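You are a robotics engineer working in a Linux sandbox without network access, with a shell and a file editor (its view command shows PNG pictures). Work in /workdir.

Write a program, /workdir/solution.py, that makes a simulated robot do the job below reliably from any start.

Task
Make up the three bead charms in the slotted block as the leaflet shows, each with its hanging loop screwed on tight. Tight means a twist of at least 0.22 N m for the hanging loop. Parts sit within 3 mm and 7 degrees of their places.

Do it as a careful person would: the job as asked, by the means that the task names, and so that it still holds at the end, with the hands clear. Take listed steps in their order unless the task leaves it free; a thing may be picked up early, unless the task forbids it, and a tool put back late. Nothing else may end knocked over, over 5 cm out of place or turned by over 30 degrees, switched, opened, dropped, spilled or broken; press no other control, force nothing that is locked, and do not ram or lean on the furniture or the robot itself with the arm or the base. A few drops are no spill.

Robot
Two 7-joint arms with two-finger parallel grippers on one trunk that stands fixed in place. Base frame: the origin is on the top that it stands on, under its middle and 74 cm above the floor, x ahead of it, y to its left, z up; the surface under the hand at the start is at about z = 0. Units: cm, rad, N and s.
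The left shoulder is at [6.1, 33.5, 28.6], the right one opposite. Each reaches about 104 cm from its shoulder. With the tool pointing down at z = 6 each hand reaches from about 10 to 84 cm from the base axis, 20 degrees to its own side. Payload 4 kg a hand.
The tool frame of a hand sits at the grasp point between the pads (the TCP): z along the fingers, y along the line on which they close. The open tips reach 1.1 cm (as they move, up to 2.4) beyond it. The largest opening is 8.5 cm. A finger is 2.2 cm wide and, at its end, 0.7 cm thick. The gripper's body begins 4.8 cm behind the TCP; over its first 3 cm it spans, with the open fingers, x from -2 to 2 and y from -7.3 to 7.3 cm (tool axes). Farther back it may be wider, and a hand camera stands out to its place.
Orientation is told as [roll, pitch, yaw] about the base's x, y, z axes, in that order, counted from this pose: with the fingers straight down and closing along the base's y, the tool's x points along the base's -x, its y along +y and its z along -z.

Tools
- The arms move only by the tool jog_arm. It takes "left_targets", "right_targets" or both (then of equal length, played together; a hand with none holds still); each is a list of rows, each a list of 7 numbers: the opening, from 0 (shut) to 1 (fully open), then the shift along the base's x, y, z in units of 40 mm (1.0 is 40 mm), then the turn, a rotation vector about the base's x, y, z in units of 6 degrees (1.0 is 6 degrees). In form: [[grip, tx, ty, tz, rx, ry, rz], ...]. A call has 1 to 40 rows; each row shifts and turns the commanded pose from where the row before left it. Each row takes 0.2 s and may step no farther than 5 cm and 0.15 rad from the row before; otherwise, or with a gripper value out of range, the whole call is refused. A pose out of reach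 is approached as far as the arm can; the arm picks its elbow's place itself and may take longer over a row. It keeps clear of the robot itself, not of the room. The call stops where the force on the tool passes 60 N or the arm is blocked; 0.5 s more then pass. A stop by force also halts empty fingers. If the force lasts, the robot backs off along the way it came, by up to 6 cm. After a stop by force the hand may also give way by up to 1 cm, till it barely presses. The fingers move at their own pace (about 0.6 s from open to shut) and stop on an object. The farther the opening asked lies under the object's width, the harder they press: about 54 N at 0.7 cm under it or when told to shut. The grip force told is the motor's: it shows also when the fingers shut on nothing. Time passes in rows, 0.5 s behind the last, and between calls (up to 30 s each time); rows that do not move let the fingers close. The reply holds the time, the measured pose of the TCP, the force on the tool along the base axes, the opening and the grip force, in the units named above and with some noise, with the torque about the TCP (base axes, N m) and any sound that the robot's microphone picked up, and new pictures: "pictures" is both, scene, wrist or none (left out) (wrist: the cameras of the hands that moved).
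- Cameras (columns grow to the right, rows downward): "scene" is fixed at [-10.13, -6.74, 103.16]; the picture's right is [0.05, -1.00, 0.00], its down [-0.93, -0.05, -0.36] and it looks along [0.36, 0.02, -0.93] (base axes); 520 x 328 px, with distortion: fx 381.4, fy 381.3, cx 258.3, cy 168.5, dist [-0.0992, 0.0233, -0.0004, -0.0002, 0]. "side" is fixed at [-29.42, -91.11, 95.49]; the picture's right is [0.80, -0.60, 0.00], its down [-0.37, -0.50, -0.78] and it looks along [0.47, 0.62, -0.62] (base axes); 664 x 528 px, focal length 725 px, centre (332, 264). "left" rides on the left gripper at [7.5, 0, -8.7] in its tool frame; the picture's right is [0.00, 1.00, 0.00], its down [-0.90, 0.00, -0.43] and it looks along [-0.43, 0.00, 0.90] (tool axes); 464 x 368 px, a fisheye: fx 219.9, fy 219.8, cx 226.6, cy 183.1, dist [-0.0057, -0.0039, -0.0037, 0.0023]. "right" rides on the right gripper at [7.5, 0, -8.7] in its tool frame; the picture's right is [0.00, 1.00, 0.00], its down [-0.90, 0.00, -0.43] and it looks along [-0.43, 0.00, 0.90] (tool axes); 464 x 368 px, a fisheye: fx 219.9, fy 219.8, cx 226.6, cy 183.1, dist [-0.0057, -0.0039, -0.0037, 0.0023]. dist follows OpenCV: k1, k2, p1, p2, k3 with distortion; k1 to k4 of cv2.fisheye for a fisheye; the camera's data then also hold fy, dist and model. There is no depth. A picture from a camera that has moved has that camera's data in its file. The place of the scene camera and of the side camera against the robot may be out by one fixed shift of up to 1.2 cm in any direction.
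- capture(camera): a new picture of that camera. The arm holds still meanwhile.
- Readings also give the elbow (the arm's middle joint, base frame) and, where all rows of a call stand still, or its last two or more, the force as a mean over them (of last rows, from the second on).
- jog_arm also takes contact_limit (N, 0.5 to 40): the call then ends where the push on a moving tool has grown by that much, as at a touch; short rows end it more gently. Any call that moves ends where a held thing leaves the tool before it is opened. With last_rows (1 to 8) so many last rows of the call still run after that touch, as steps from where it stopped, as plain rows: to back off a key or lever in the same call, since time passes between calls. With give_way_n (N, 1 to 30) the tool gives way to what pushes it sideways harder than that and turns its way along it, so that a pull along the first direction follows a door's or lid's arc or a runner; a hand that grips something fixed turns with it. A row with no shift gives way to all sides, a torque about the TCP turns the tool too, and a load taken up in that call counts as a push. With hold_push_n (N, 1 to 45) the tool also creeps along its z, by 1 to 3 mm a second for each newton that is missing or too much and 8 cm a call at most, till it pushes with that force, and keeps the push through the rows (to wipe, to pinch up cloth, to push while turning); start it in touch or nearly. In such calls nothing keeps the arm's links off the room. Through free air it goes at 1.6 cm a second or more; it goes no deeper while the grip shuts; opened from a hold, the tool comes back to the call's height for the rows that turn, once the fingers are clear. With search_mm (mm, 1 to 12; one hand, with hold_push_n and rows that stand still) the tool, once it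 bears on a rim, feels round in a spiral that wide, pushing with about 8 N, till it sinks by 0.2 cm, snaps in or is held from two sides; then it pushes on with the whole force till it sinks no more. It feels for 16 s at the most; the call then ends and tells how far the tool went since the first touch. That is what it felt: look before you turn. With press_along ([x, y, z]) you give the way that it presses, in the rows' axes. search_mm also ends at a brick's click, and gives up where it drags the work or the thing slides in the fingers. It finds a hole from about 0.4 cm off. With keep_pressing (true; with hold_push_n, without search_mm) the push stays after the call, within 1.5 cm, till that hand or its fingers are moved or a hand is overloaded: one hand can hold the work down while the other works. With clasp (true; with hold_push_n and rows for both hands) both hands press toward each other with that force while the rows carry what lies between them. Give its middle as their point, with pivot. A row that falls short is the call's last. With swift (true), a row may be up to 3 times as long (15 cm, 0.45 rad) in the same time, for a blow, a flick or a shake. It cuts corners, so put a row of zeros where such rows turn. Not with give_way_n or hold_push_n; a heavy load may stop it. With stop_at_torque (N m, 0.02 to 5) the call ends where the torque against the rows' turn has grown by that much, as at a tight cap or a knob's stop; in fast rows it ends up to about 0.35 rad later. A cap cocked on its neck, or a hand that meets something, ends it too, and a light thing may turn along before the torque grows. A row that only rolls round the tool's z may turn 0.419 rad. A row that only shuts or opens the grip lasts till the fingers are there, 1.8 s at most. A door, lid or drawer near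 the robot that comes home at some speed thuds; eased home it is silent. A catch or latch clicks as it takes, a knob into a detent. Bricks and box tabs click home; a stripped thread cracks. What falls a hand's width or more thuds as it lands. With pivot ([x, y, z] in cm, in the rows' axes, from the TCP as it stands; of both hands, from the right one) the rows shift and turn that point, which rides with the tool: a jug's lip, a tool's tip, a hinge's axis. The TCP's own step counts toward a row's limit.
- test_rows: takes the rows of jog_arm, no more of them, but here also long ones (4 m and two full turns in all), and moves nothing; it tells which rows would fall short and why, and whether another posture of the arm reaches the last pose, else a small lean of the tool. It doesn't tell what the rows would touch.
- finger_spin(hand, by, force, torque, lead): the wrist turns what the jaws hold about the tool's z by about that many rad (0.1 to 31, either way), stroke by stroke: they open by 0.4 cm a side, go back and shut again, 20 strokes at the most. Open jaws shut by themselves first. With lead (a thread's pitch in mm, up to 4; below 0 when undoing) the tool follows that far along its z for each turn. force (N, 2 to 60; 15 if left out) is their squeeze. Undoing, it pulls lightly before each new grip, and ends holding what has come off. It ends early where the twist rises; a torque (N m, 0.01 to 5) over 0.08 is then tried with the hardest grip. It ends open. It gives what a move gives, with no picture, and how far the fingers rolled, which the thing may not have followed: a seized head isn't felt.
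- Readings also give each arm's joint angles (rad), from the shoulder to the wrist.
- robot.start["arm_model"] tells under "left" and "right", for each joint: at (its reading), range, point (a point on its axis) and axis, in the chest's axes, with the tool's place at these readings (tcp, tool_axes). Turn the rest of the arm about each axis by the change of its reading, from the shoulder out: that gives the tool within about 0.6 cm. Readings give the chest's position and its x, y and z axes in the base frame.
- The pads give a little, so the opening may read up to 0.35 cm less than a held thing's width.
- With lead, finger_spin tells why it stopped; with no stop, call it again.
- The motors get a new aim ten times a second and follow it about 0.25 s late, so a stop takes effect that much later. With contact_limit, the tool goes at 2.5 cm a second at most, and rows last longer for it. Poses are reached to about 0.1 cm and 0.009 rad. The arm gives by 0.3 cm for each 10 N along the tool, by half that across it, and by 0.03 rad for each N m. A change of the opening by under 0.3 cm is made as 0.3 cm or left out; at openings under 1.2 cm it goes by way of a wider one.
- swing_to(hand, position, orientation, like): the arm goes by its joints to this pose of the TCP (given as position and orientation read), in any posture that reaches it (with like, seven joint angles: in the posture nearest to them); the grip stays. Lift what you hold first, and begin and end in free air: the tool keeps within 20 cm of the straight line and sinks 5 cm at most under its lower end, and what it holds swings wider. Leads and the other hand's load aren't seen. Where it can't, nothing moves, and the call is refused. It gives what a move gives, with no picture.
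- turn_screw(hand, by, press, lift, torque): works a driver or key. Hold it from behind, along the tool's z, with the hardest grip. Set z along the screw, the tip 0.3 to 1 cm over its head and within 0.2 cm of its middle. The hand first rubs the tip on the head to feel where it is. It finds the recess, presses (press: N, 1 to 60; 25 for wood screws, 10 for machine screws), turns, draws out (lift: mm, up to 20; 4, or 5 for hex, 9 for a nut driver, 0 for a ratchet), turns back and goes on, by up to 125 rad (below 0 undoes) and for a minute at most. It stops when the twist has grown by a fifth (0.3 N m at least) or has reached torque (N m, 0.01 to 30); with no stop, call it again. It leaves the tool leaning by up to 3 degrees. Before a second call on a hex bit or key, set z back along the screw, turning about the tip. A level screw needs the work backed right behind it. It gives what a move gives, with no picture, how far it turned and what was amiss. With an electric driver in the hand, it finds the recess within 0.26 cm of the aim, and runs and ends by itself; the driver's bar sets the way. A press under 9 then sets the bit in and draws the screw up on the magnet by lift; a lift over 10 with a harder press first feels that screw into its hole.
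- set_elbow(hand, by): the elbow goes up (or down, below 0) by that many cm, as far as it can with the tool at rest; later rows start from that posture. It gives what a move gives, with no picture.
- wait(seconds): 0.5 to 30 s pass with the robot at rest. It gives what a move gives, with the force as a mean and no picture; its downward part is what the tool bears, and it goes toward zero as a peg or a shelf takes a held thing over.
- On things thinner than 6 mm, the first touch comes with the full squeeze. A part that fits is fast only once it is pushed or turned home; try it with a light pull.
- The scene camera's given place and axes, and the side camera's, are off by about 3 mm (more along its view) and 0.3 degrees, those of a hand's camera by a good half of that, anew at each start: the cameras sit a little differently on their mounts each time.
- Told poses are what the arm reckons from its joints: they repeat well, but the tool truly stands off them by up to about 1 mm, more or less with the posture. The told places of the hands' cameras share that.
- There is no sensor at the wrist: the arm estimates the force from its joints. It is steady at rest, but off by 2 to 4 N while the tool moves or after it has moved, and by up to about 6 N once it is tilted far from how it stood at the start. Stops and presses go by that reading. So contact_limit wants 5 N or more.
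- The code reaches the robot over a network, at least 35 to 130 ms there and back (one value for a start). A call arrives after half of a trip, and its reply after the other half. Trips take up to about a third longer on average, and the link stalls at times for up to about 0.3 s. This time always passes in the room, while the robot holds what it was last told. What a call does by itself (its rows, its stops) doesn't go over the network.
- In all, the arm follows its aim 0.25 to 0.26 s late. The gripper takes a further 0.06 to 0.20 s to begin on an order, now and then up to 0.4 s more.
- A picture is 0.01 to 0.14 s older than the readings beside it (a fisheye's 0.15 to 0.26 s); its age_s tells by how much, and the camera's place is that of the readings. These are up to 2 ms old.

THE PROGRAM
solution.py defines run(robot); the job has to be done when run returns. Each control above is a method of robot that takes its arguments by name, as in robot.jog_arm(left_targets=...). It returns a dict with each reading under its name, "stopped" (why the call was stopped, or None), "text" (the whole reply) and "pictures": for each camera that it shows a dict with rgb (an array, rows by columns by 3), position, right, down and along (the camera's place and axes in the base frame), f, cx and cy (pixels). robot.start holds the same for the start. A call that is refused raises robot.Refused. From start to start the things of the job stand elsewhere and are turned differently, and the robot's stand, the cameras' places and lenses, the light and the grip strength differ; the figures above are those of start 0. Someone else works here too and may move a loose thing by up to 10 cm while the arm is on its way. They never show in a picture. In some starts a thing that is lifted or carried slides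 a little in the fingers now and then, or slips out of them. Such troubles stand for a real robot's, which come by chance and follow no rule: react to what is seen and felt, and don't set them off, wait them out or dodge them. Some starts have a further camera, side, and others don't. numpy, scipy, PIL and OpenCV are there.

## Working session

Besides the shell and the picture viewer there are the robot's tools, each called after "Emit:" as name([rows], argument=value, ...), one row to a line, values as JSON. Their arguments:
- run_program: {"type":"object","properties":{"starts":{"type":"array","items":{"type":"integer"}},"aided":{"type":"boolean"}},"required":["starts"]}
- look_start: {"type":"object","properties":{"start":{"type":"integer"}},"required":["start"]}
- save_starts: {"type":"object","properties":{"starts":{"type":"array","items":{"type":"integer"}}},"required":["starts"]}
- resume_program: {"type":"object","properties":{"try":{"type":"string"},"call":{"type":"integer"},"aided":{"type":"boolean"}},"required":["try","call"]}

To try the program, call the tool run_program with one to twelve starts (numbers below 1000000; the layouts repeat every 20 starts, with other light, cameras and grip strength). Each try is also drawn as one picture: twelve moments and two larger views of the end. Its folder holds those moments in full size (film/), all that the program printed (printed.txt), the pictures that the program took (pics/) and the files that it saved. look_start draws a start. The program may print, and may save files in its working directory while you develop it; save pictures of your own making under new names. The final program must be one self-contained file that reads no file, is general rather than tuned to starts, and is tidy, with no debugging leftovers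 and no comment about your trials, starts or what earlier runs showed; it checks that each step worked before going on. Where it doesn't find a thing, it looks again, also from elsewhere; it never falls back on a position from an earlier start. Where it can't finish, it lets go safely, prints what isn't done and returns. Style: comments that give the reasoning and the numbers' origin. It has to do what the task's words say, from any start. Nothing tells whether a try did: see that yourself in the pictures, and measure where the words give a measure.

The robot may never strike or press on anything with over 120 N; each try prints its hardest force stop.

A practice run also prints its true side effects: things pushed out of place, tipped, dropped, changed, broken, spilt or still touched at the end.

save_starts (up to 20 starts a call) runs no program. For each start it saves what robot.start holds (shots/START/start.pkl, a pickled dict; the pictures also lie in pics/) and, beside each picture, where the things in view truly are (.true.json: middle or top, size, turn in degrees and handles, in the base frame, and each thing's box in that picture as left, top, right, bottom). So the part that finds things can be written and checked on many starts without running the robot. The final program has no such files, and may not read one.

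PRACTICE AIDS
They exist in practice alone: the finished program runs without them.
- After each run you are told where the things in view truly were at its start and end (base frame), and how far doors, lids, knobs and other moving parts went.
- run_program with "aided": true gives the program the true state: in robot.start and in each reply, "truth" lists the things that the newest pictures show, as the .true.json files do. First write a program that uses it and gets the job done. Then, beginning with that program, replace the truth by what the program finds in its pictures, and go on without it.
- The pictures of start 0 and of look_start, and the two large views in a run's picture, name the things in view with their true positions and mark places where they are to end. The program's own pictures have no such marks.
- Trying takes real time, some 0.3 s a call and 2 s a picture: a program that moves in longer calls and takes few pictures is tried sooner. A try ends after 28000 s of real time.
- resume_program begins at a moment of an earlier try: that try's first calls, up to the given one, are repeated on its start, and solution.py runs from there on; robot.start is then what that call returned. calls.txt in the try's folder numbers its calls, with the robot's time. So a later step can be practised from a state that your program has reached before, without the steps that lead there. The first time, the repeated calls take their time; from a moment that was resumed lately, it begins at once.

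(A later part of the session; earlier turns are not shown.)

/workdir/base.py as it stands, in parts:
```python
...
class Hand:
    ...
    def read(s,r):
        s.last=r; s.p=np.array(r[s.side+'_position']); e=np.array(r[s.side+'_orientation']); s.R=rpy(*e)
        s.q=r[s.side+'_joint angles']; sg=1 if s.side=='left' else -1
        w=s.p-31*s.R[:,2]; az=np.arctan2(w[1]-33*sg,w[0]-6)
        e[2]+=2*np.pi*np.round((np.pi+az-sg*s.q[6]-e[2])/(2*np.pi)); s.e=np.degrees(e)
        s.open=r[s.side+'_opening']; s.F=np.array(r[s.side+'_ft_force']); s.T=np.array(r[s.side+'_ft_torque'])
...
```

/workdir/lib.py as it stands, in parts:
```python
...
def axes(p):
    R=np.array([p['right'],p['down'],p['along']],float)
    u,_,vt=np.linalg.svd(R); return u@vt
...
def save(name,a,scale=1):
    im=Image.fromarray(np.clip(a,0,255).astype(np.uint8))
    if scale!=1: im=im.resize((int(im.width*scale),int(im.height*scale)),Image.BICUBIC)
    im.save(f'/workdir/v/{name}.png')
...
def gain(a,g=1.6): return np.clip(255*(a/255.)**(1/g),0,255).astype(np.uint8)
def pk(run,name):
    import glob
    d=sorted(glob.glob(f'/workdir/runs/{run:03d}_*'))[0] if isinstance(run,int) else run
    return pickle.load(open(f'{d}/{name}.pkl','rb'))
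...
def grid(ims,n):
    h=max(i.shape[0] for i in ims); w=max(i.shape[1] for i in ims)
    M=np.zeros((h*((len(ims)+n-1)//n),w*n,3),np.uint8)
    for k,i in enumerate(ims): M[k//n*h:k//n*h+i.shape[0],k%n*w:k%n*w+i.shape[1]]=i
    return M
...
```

View /workdir/v/brass.png

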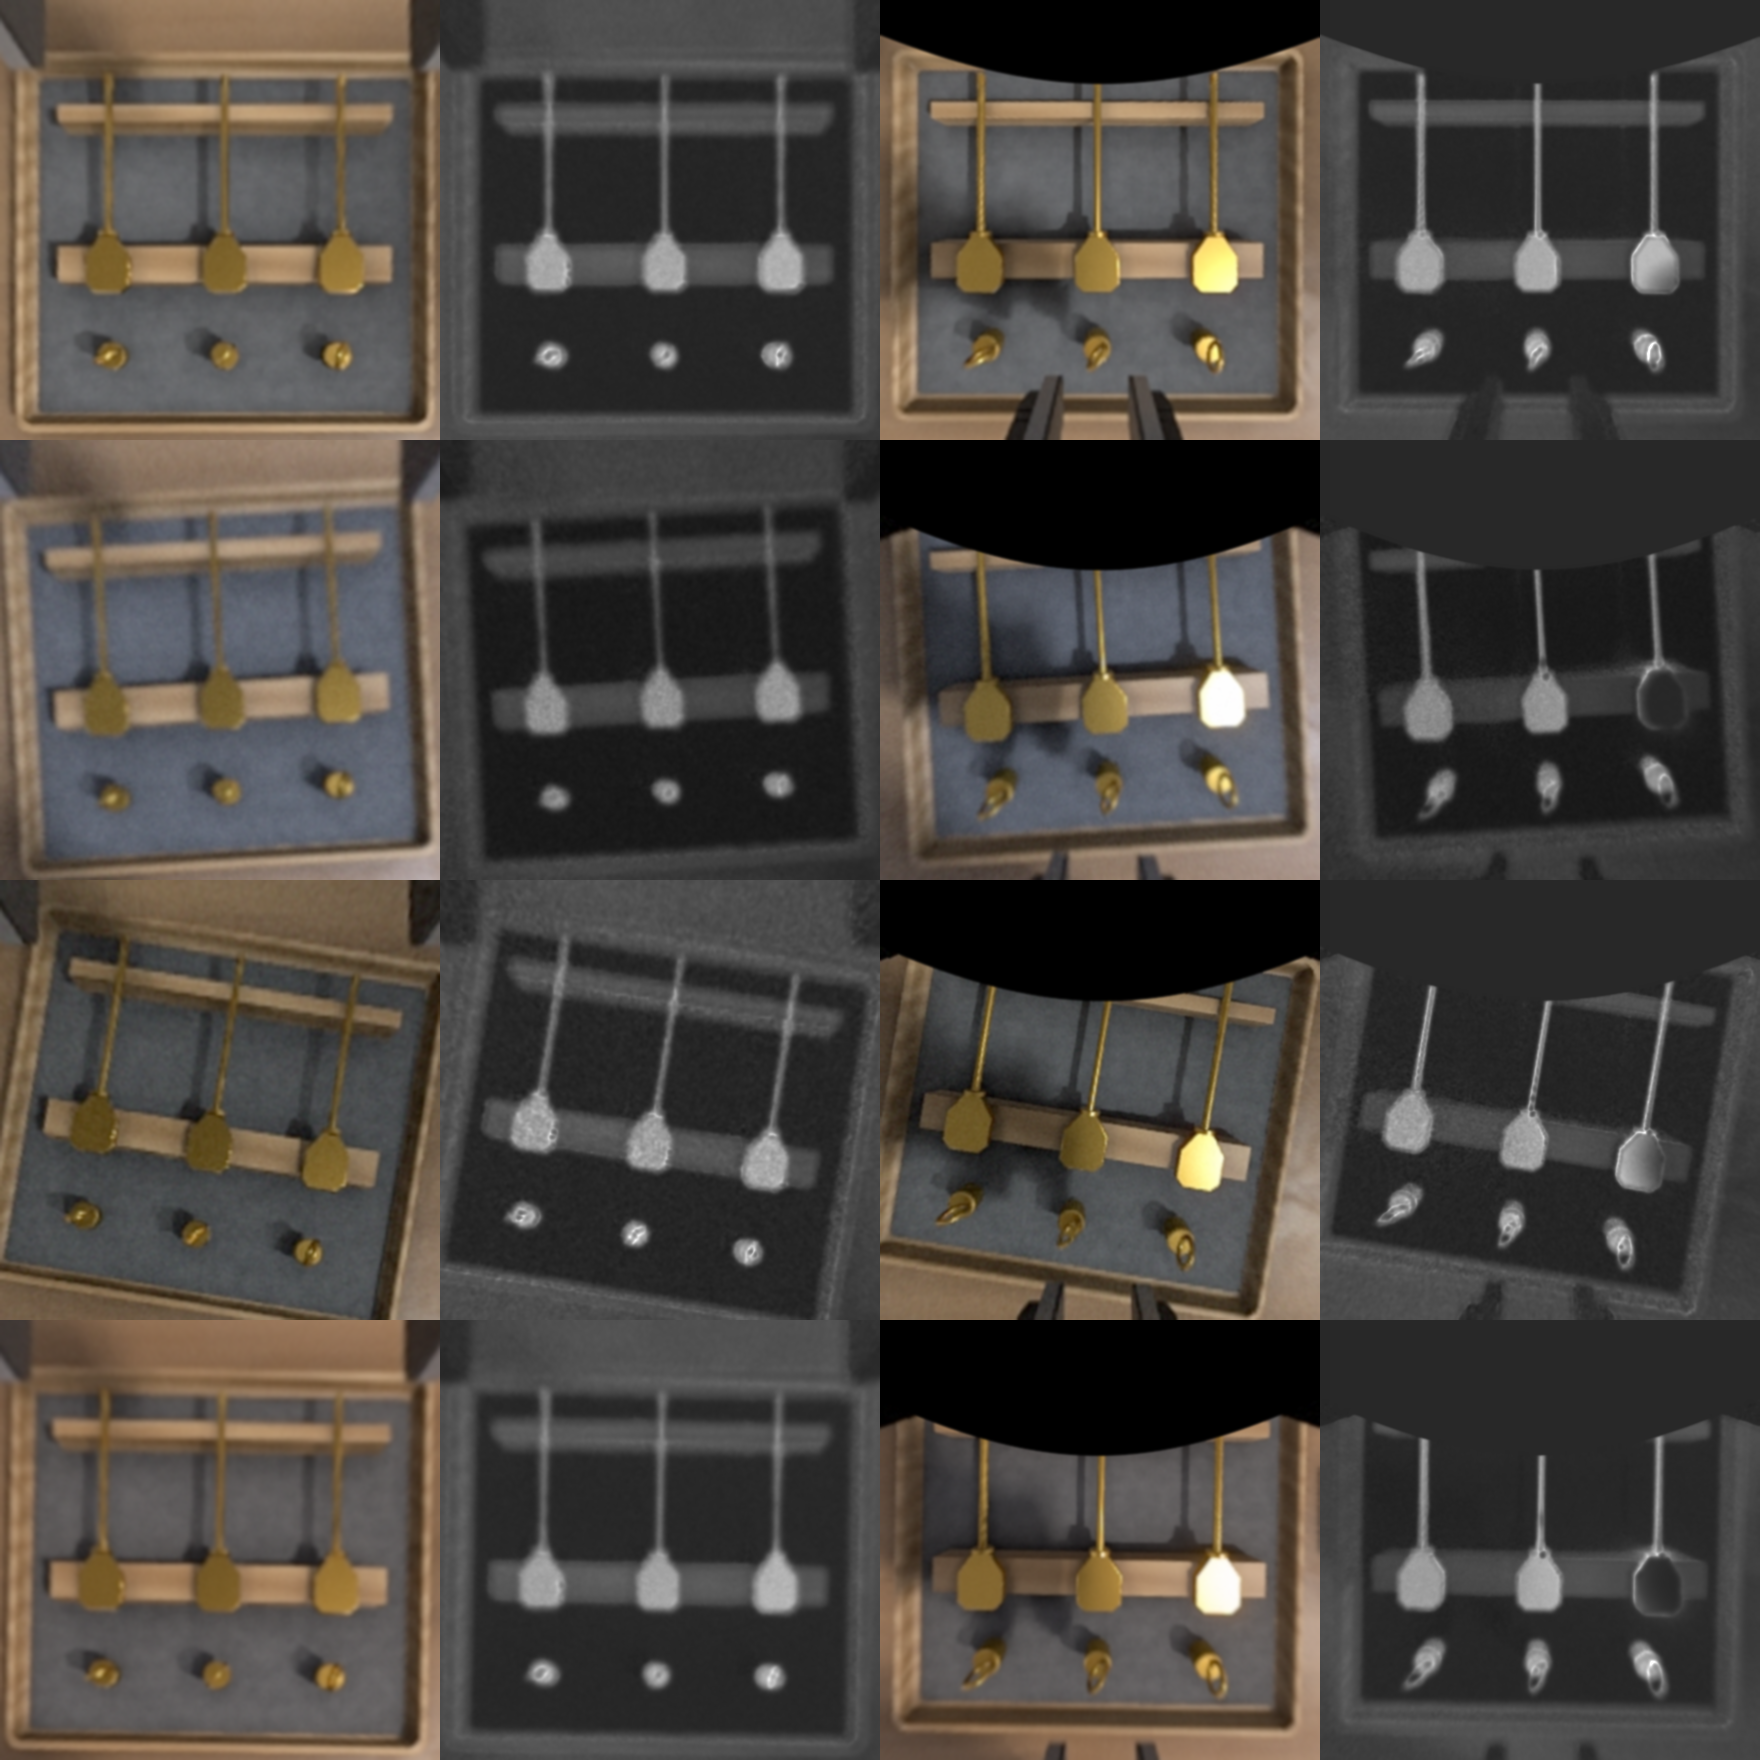

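```bash
cd /workdir; cat > src/00_head.py <<'EOF'
"""Makes up three bead charms in the slotted block and screws their hanging loops on.

Lengths are in cm and angles in degrees unless a name says otherwise. Everything is found
with the two hand cameras. The left hand does the bars and the loops, the right hand the beads.
"""
from collections import namedtuple

import cv2
import numpy as np
from scipy.optimize import least_squares, linear_sum_assignment
from scipy.spatial.transform import Rotation

X, Y, Z = np.eye(3)

# ---------------------------------------------------------------- the kit, as measured

# The block's frame lies on the table under the middle slot, with x away from the labels.
SLOT_Y = (6.5, 0.0, -6.5)           # slots 1, 2 and 3
SLOT_SIZE, BLOCK_TOP, SLOT_FLOOR = (0.55, 2.3), 2.6, 0.8
LABEL_SIZE, LABEL_X, LABEL_Z = (1.6, 2.0), -3.8, 0.87
TRAY_FLOOR = 0.5

# A bar's frame lies in the end of its paddle, with z along the rod and y across the paddle.
BAR_LENGTH, COLLAR_TOP, ROD_RADIUS = 11.0, 3.0, 0.175
RAIL_Z = 2.2                        # height of a bar's axis on the tray's rails
ROD_TIP = SLOT_FLOOR + BAR_LENGTH

# A bead's or loop's frame lies in the middle of its underside, with z along its hole.
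Bead = namedtuple('Bead', 'width height hole')
BIG, DARK, SPACER = Bead(2.7, 2.5, 0.7), Bead(1.6, 1.4, 0.55), Bead(2.2, 0.9, 0.55)
HUES = {'orange': 22, 'yellow': 48, 'teal': 180, 'blue': 222, 'purple': 275, 'pink': 335}
BEADS = {'dark': DARK, 'spacer': SPACER, **{colour: BIG for colour in HUES}}
BARREL_RADIUS, BARREL_HEIGHT, RING_MIDDLE, RING_THICKNESS = 0.7, 1.2, 2.0, 0.39

# The leaflet's steps 2 to 5, each for slots 1, 2 and 3.
LAYERS = (('dark', 'dark', 'dark'), ('pink', 'yellow', 'teal'),
          ('spacer', 'spacer', 'spacer'), ('blue', 'purple', 'orange'))


class Trouble(Exception):
    """A step that did not work and cannot be put right."""


# ---------------------------------------------------------------- geometry

Pose = namedtuple('Pose', 'at axes')    # a place, and the frame's axes as columns


def turn(axis, degrees):
    return Rotation.from_rotvec(np.radians(degrees) * np.asarray(axis, float)).as_matrix()


def tool_axes(yaw, pitch=0.0, roll=0.0):
    """With a pitch below 0 the fingers point away from the camera's side."""
    return turn(Z, yaw) @ turn(Y, pitch) @ turn(X, roll) @ np.diag([-1.0, 1.0, -1.0])


def tool_angles(axes):
    return Rotation.from_matrix(axes @ np.diag([-1.0, 1.0, -1.0])).as_euler('ZYX', degrees=True)


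def chain(outer, inner):
    return Pose(outer.at + outer.axes @ inner.at, outer.axes @ inner.axes)


def inverse(pose):
    return Pose(-pose.axes.T @ pose.at, pose.axes.T)


def points_of(pose, points):
    return pose.at + np.asarray(points, float) @ pose.axes.T


def heading(vector):
    return np.degrees(np.arctan2(vector[1], vector[0]))


def wrap(degrees, period=360.0):
    return (degrees + period / 2) % period - period / 2


def angle_between(a, b):
    return np.degrees(np.arctan2(np.linalg.norm(np.cross(a, b)), np.dot(a, b)))


def apart(a, b):
    """The level distance between two places."""
    return np.hypot(a[0] - b[0], a[1] - b[1])


def box(xs, ys, zs):
    return np.array([(x, y, z) for x in xs for y in ys for z in zs], float)


def finger_reach(opening):
    """How far the finger tips stand out beyond the TCP: 2.4 when shut, 1.1 when fully open."""
    return 2.4 - 1.3 * (opening / 8.5) ** 2.4


EOF
cat > src/10_view.py <<'EOF'
# ---------------------------------------------------------------- pictures

class View:
    """A hand camera's picture, with the hand's pose and the camera's mount on the hand."""

    def __init__(self, picture, hand, opening, mount, white):
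        self.raw = picture['rgb']
        self.rgb = self.raw.astype(np.float32) * np.float32(white)
        self.focal = np.array([picture['f'], picture['fy']])
        self.centre = np.array([picture['cx'], picture['cy']])
        self.dist = picture['dist']
        self.hand, self.opening = hand, opening
        self.camera = chain(hand, mount)
        self.clear = self.unhidden()

    def project(self, points, camera=None):
        camera = camera or self.camera
        local = (np.asarray(points, float) - camera.at) @ camera.axes
        radius = np.maximum(np.hypot(local[..., 0], local[..., 1]), 1e-9)
        angle = np.arctan2(radius, local[..., 2])
        bent = angle * np.polyval([*self.dist[::-1], 1.0], np.minimum(angle, 1.2) ** 2)
        return local[..., :2] * (bent / radius)[..., None] * self.focal + self.centre

    def unhidden(self):
        """1 where the picture shows the room, 0 on the gripper and outside the lens's circle."""
        rows, columns = np.indices(self.raw.shape[:2])
        clear = (np.hypot(columns - self.centre[0], rows - self.centre[1]) < 224).astype(np.uint8)
        half, tip = self.opening / 2, finger_reach(self.opening)
        parts = [np.vstack([box((-2, 2.2), (-3.2, 3.2), (-4.6,)), box((-3.5, 3.5), (-3.8, 3.8), (-7.5,))])]
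        for side in (-1, 1):
            pad = box((-1.15, 1.15), (half - 0.05, half + 0.75), (tip - 4.2, tip))
            finger = box((-1.0, 1.0), (half + 0.5, half + 1.9), (tip - 4.2, tip - 1.5))
            links = np.vstack([box((-1.9, 1.9), (half, half + 2.6), (tip - 4.0,)),
                               box((-1.9, 1.9), (1.0, 7.3), (-7.0,)),
                               box((-1.9, 1.9), (5.3 + half / 2,), (-4.4,))])
            parts += [part * (1, side, 1) for part in (pad, finger, links)]
        for part in parts:
            outline = cv2.convexHull(self.project(points_of(self.hand, part)).astype(np.float32))
            cv2.fillConvexPoly(clear, np.round(outline).astype(np.int32), 0)
        return clear.astype(np.float32)

    def sample(self, image, points):
        pixels = self.project(points).astype(np.float32)
        return cv2.remap(image, pixels[..., 0], pixels[..., 1], cv2.INTER_LINEAR)

    def grey(self):
        return self.rgb.mean(2)

    def brass(self):
        """How much each pixel looks like brass: about 1 on it, 0.4 on wood and 0 on grey."""
        _, green, blue = cv2.split(cv2.GaussianBlur(self.rgb, (0, 0), 0.6))
        glint = self.raw[..., :2].min(2) > 235      # burnt out, so without a colour of its own
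        return np.where(glint, 1.2, (green - blue) / (blue + 25)).astype(np.float32)


def sheet(pose, half_x, half_y, per_cm):
    """A grid of points on the x-y plane of a pose, to see a picture as from straight above it."""
    xs, ys = (np.arange(-round(half * per_cm), round(half * per_cm) + 1) / per_cm for half in (half_x, half_y))
    return pose.at + xs[:, None, None] * pose.axes[:, 0] + ys[None, :, None] * pose.axes[:, 1]


def level(x, y, z, yaw=0.0):
    return Pose(np.array([x, y, z], float), turn(Z, yaw))


def edge_kernel(outside, band):
    """Inside less outside along an outline; `outside` is each cell's signed distance from it."""
    kernel = -outside * np.exp(-0.5 * (outside / band) ** 2)
    return np.where(kernel > 0, kernel / kernel.clip(0).sum(), kernel / (-kernel).clip(0).sum()).astype(np.float32)


def from_rectangle(size):
    return lambda cells: np.max(np.abs(cells[..., :2]) - np.array(size) / 2, axis=-1)


def from_circle(width):
    return lambda cells: np.hypot(cells[..., 0], cells[..., 1]) - width / 2


def centre_on(view, image, guess, outline, half, play, band=0.08):
    """Shifts an outline in the plane of `guess` to where the image is brightest inside it against
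    outside. Returns that place and the contrast there, which is 0 if the place is not in sight."""
    per_cm, half = 25, np.asarray(half) + 3 * band
    kernel = edge_kernel(outline(sheet(level(0, 0, 0), *half, per_cm)), band)
    cells = sheet(guess, *(half + play), per_cm)
    score = cv2.matchTemplate(view.sample(image, cells), kernel, cv2.TM_CCORR)
    hidden = cv2.matchTemplate(1 - view.sample(view.clear, cells), np.abs(kernel), cv2.TM_CCORR)
    i, j = np.unravel_index(np.where(hidden < 0.02, score, -np.inf).argmax(), score.shape)
    if not (0 < i < score.shape[0] - 1 and 0 < j < score.shape[1] - 1):
        return guess.at, 0.0
    shift = np.array([i + vertex(*score[i - 1:i + 2, j]), j + vertex(*score[i, j - 1:j + 2])])
    shift = (shift - (np.array(score.shape) - 1) / 2) / per_cm
    return guess.at + guess.axes[:, :2] @ shift, float(score[i, j])


def vertex(before, at, after):
    """Where the parabola through three even samples has its top, from the middle one."""
    return float(np.clip(0.5 * (before - after) / min(before - 2 * at + after, -1e-9), -0.5, 0.5))


def peaks(score, least, spacing):
    """The cells of a map's separate tops, the highest first."""
    score, found = score.copy(), []
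    while score.max() > least and len(found) < 40:
        i, j = np.unravel_index(score.argmax(), score.shape)
        found.append((i, j))
        cv2.circle(score, (int(j), int(i)), int(spacing), float(least), -1)
    return found


EOF
cat > dev.py <<'EOF'
# offline access to the program's parts
import glob, pickle, sys, types, numpy as np, cv2
import lib
from lib import save, grid, gain, pk
S=types.ModuleType('S'); exec(compile(''.join(open(f).read() for f in sorted(glob.glob('/workdir/src/[0-8]*.py'))),'sol','exec'),S.__dict__)
globals().update({k:v for k,v in S.__dict__.items() if not k.startswith('__')})
NOM=Pose(np.array([7.5,0,-8.73]),np.array([[0,1,0],[-.9026,0,-.4305],[-.4305,0,.9026]]).T)
def old(p,mount=NOM,white=(1,1,1)):
    v=View(p,Pose(p['tcp'],p['R']),p.get('open',8.5),mount,white); v.truth=p.get('truth'); return v
def u8(a): return np.clip(a,0,255).astype(np.uint8)
def g3(a): return np.repeat(u8(a)[...,None],3,2)
def things(t,name): return [x for x in t or [] if name in x['name']]
EOF
cat > t5.py <<'EOF'
from dev import *
ims=[]
for p in [pk('runs/013_start3','Lb0'),pk('runs/013_start3','Lloop'),pk('runs/013_start8','Rp')]+[pickle.load(open(f,'rb')) for f in sorted(glob.glob('runs/004*/held*.pkl'))[:1]]:
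    v=old(p) if 'open' in p else old({**p,'open':.35}); a=gain(v.raw,1.8)
    c,_=cv2.findContours(v.clear.astype(np.uint8),cv2.RETR_LIST,cv2.CHAIN_APPROX_NONE); cv2.drawContours(a,c,-1,(255,0,0),1); ims.append(a)
save('m',grid(ims,2),2)
EOF
python3 t5.py; ls runs/004*/ runs/005*/ runs/007*/ | head -80 | tr '\n' ' '
```

```text
runs/004_start0/: calls.txt done0.pkl done1.pkl done2.pkl film film.png held0.pkl held1.pkl held2.pkl in0.pkl in1.pkl in2.pkl in2b.pkl over0.pkl over1.pkl over2.pkl pics printed.txt solution.py  runs/005_start0/: calls.txt done0.pkl done1.pkl done2.pkl done3.pkl done4.pkl done5.pkl done6.pkl done7.pkl done8.pkl film film.png held0.pkl held1.pkl held2.pkl held3.pkl held4.pkl held5.pkl held6.pkl held7.pkl held8.pkl in0.pkl in1.pkl in2.pkl in3.pkl in4.pkl in5.pkl in6.pkl in7.pkl in8.pkl over0.pkl over1.pkl over2.pkl over3.pkl over4.pkl over5.pkl over6.pkl over7.pkl over8.pkl pics pre0.pkl pre1.pkl pre2.pkl pre3.pkl pre4.pkl pre5.pkl pre6.pkl pre7.pkl pre8.pkl printed.txt solution.py  runs/007_start0/: calls.txt done0.pkl done1.pkl film film.png 
```

View /workdir/v/m.png

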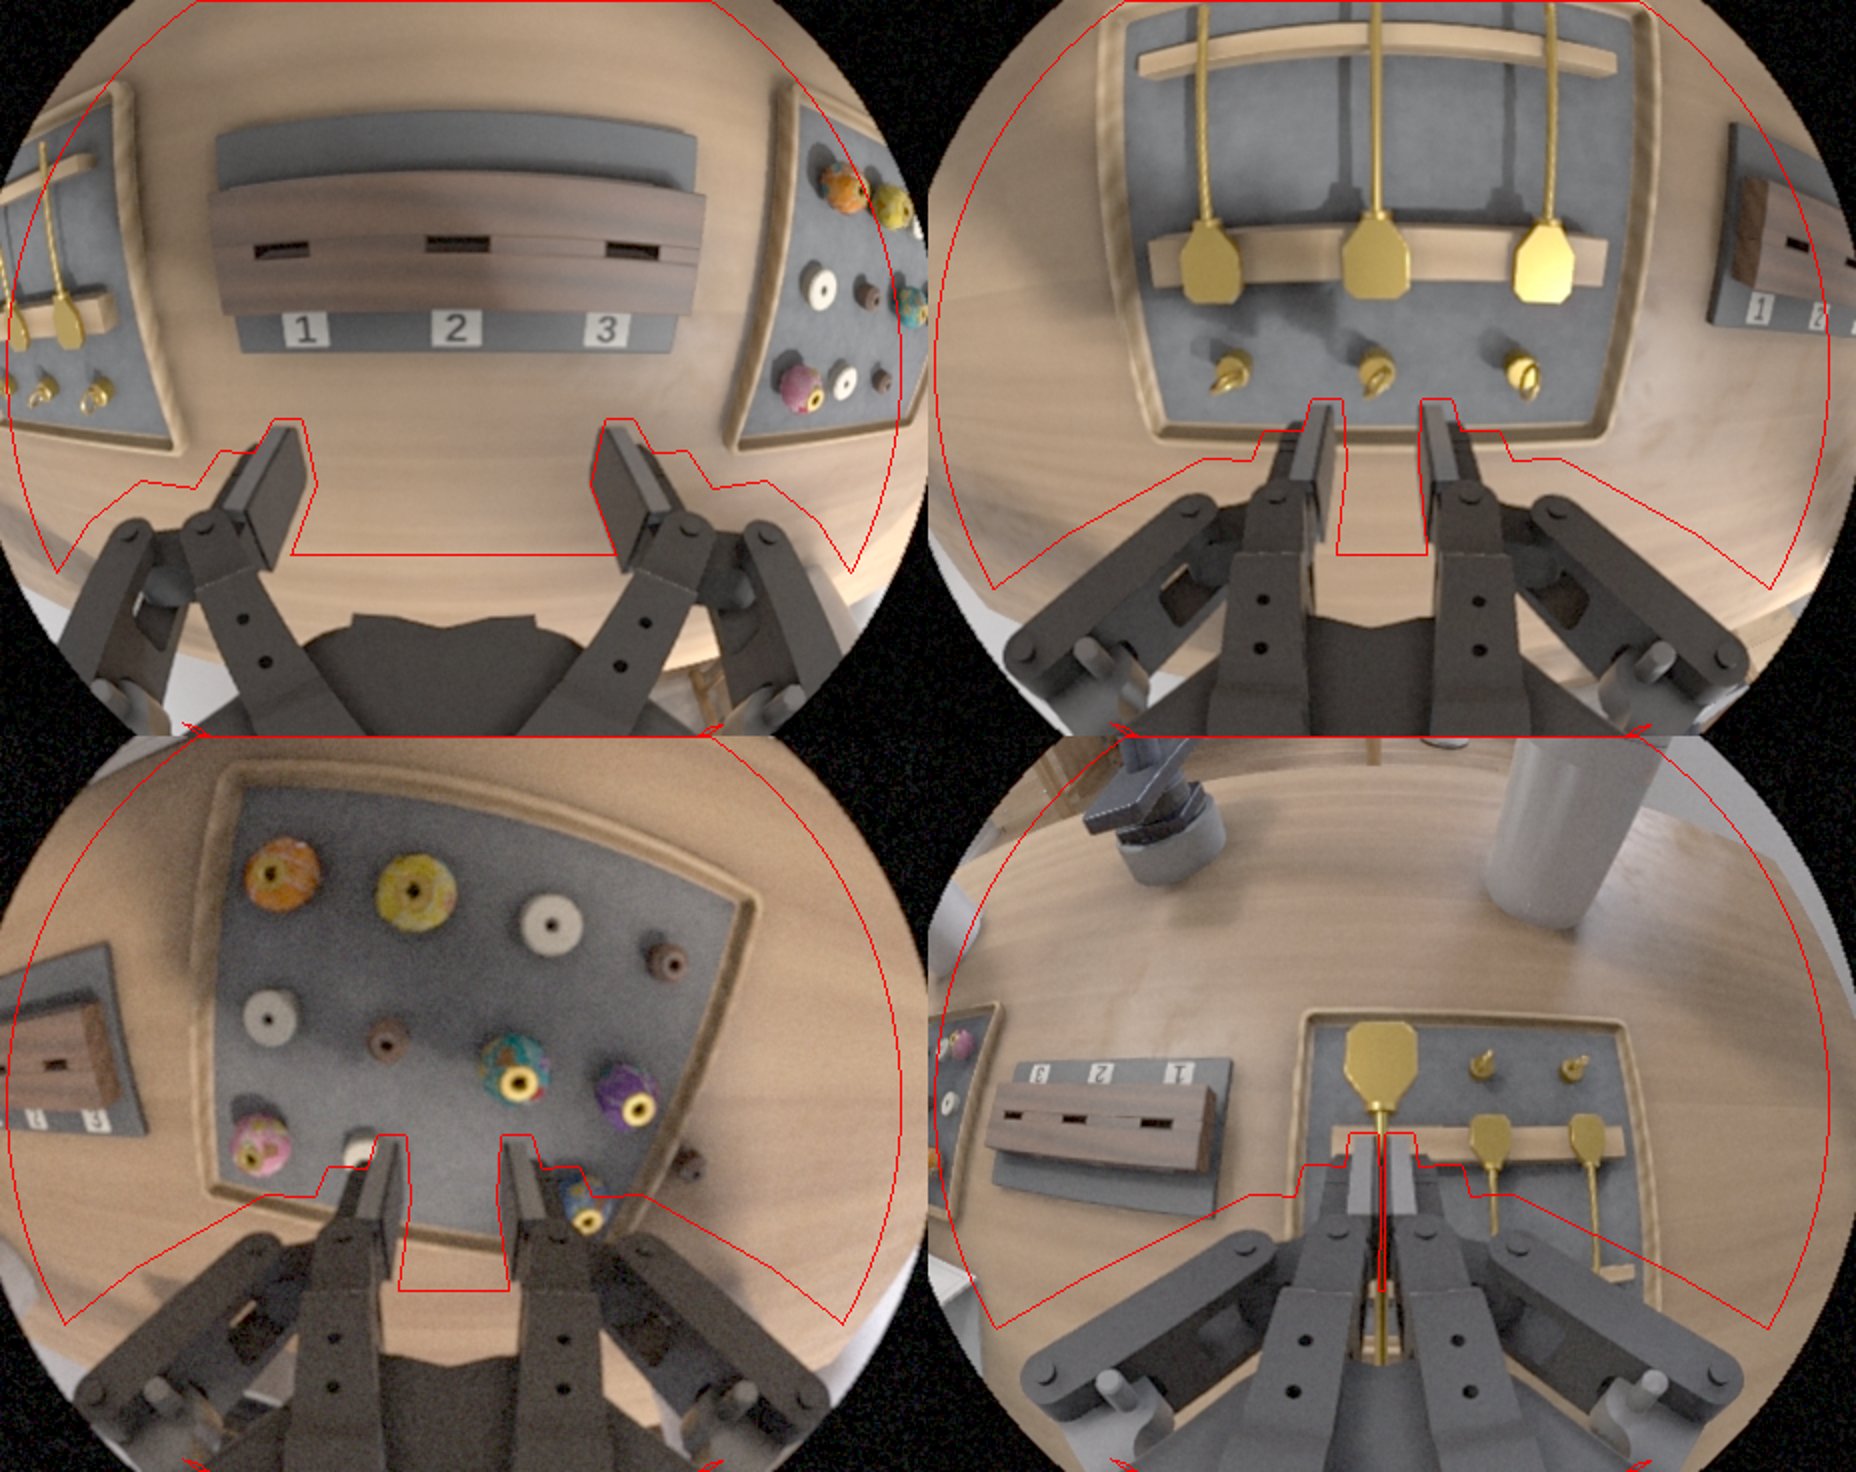

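```bash
cd /workdir; python3 - <<'EOF'
s=open('src/10_view.py').read()
s=s.replace("""            finger = box((-1.0, 1.0), (half + 0.5, half + 1.9), (tip - 4.2, tip - 1.5))
            links = np.vstack([box((-1.9, 1.9), (half, half + 2.6), (tip - 4.0,)),
                               box((-1.9, 1.9), (1.0, 7.3), (-7.0,)),
                               box((-1.9, 1.9), (5.3 + half / 2,), (-4.4,))])""","""            finger = box((-0.9, 0.9), (half + 0.5, half + 1.5), (tip - 4.2, tip - 1.6))
            links = np.vstack([box((-1.6, 1.6), (half, half + 2.4), (tip - 4.2,)),
                               box((-1.6, 1.6), (1.0, 7.3), (-7.0,)),
                               box((-1.6, 1.6), (5.0 + half / 2,), (-4.9,))])""")
s=s.replace("""        clear = (np.hypot(columns - self.centre[0], rows - self.centre[1]) < 224).astype(np.uint8)""","""        clear = ((np.hypot(columns - self.centre[0], rows - self.centre[1]) < 224) & (rows < 330)).astype(np.uint8)""")
open('src/10_view.py','w').write(s)
EOF
cat > t6.py <<'EOF'
from dev import *
ims=[]
p=pickle.load(open('runs/004_start0/held0.pkl','rb')); v=old({**p,'open':.35})
g=p['tcp']+1.55*p['R'][:,2]
ims.append(v.sample(v.rgb,sheet(level(g[0]-3,g[1],g[2]),3,3,70)))
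for s in (3,8):
    p=pk(f'runs/013_start{s}','Lloop'); v=old(p); t=things(p['truth'],'loop'); print(t)
    for dy in (0,-5.85,5.85):
        c=p['tcp']*[1,1,0]+[0,dy,2]; c[0]=t[0]['centre'][0]
        d=c-v.camera.at; d/=np.linalg.norm(d); u=np.cross(d,Z); u/=np.linalg.norm(u); w=np.cross(d,u)
        ims.append(v.sample(v.rgb,sheet(Pose(c,np.array([w,u,d]).T),3,3,70)))
p=pickle.load(open('runs/004_start0/done1.pkl','rb')); v=old({**p,'open':2})
ims.append(v.sample(v.rgb,sheet(Pose(np.array([27.7,1,3.]),np.array([-Z,-Y,X]).T),3,3,70)))
save('m',grid([gain(u8(i),1.3) for i in ims],4))
EOF
python3 t6.py
```

```text
[{'name': 'hanging loop', 'centre': [30.7, 32.8, 1.9], 'size': [1.7, 1.4, 2.7], 'yaw': -65.0, 'tilt': 0, 'foot_top_z': [0.5, 3.3]}]
[{'name': 'hanging loop', 'centre': [21.0, 40.7, 1.9], 'size': [1.7, 1.4, 2.7], 'yaw': -66.0, 'tilt': 0, 'foot_top_z': [0.5, 3.3]}]
```

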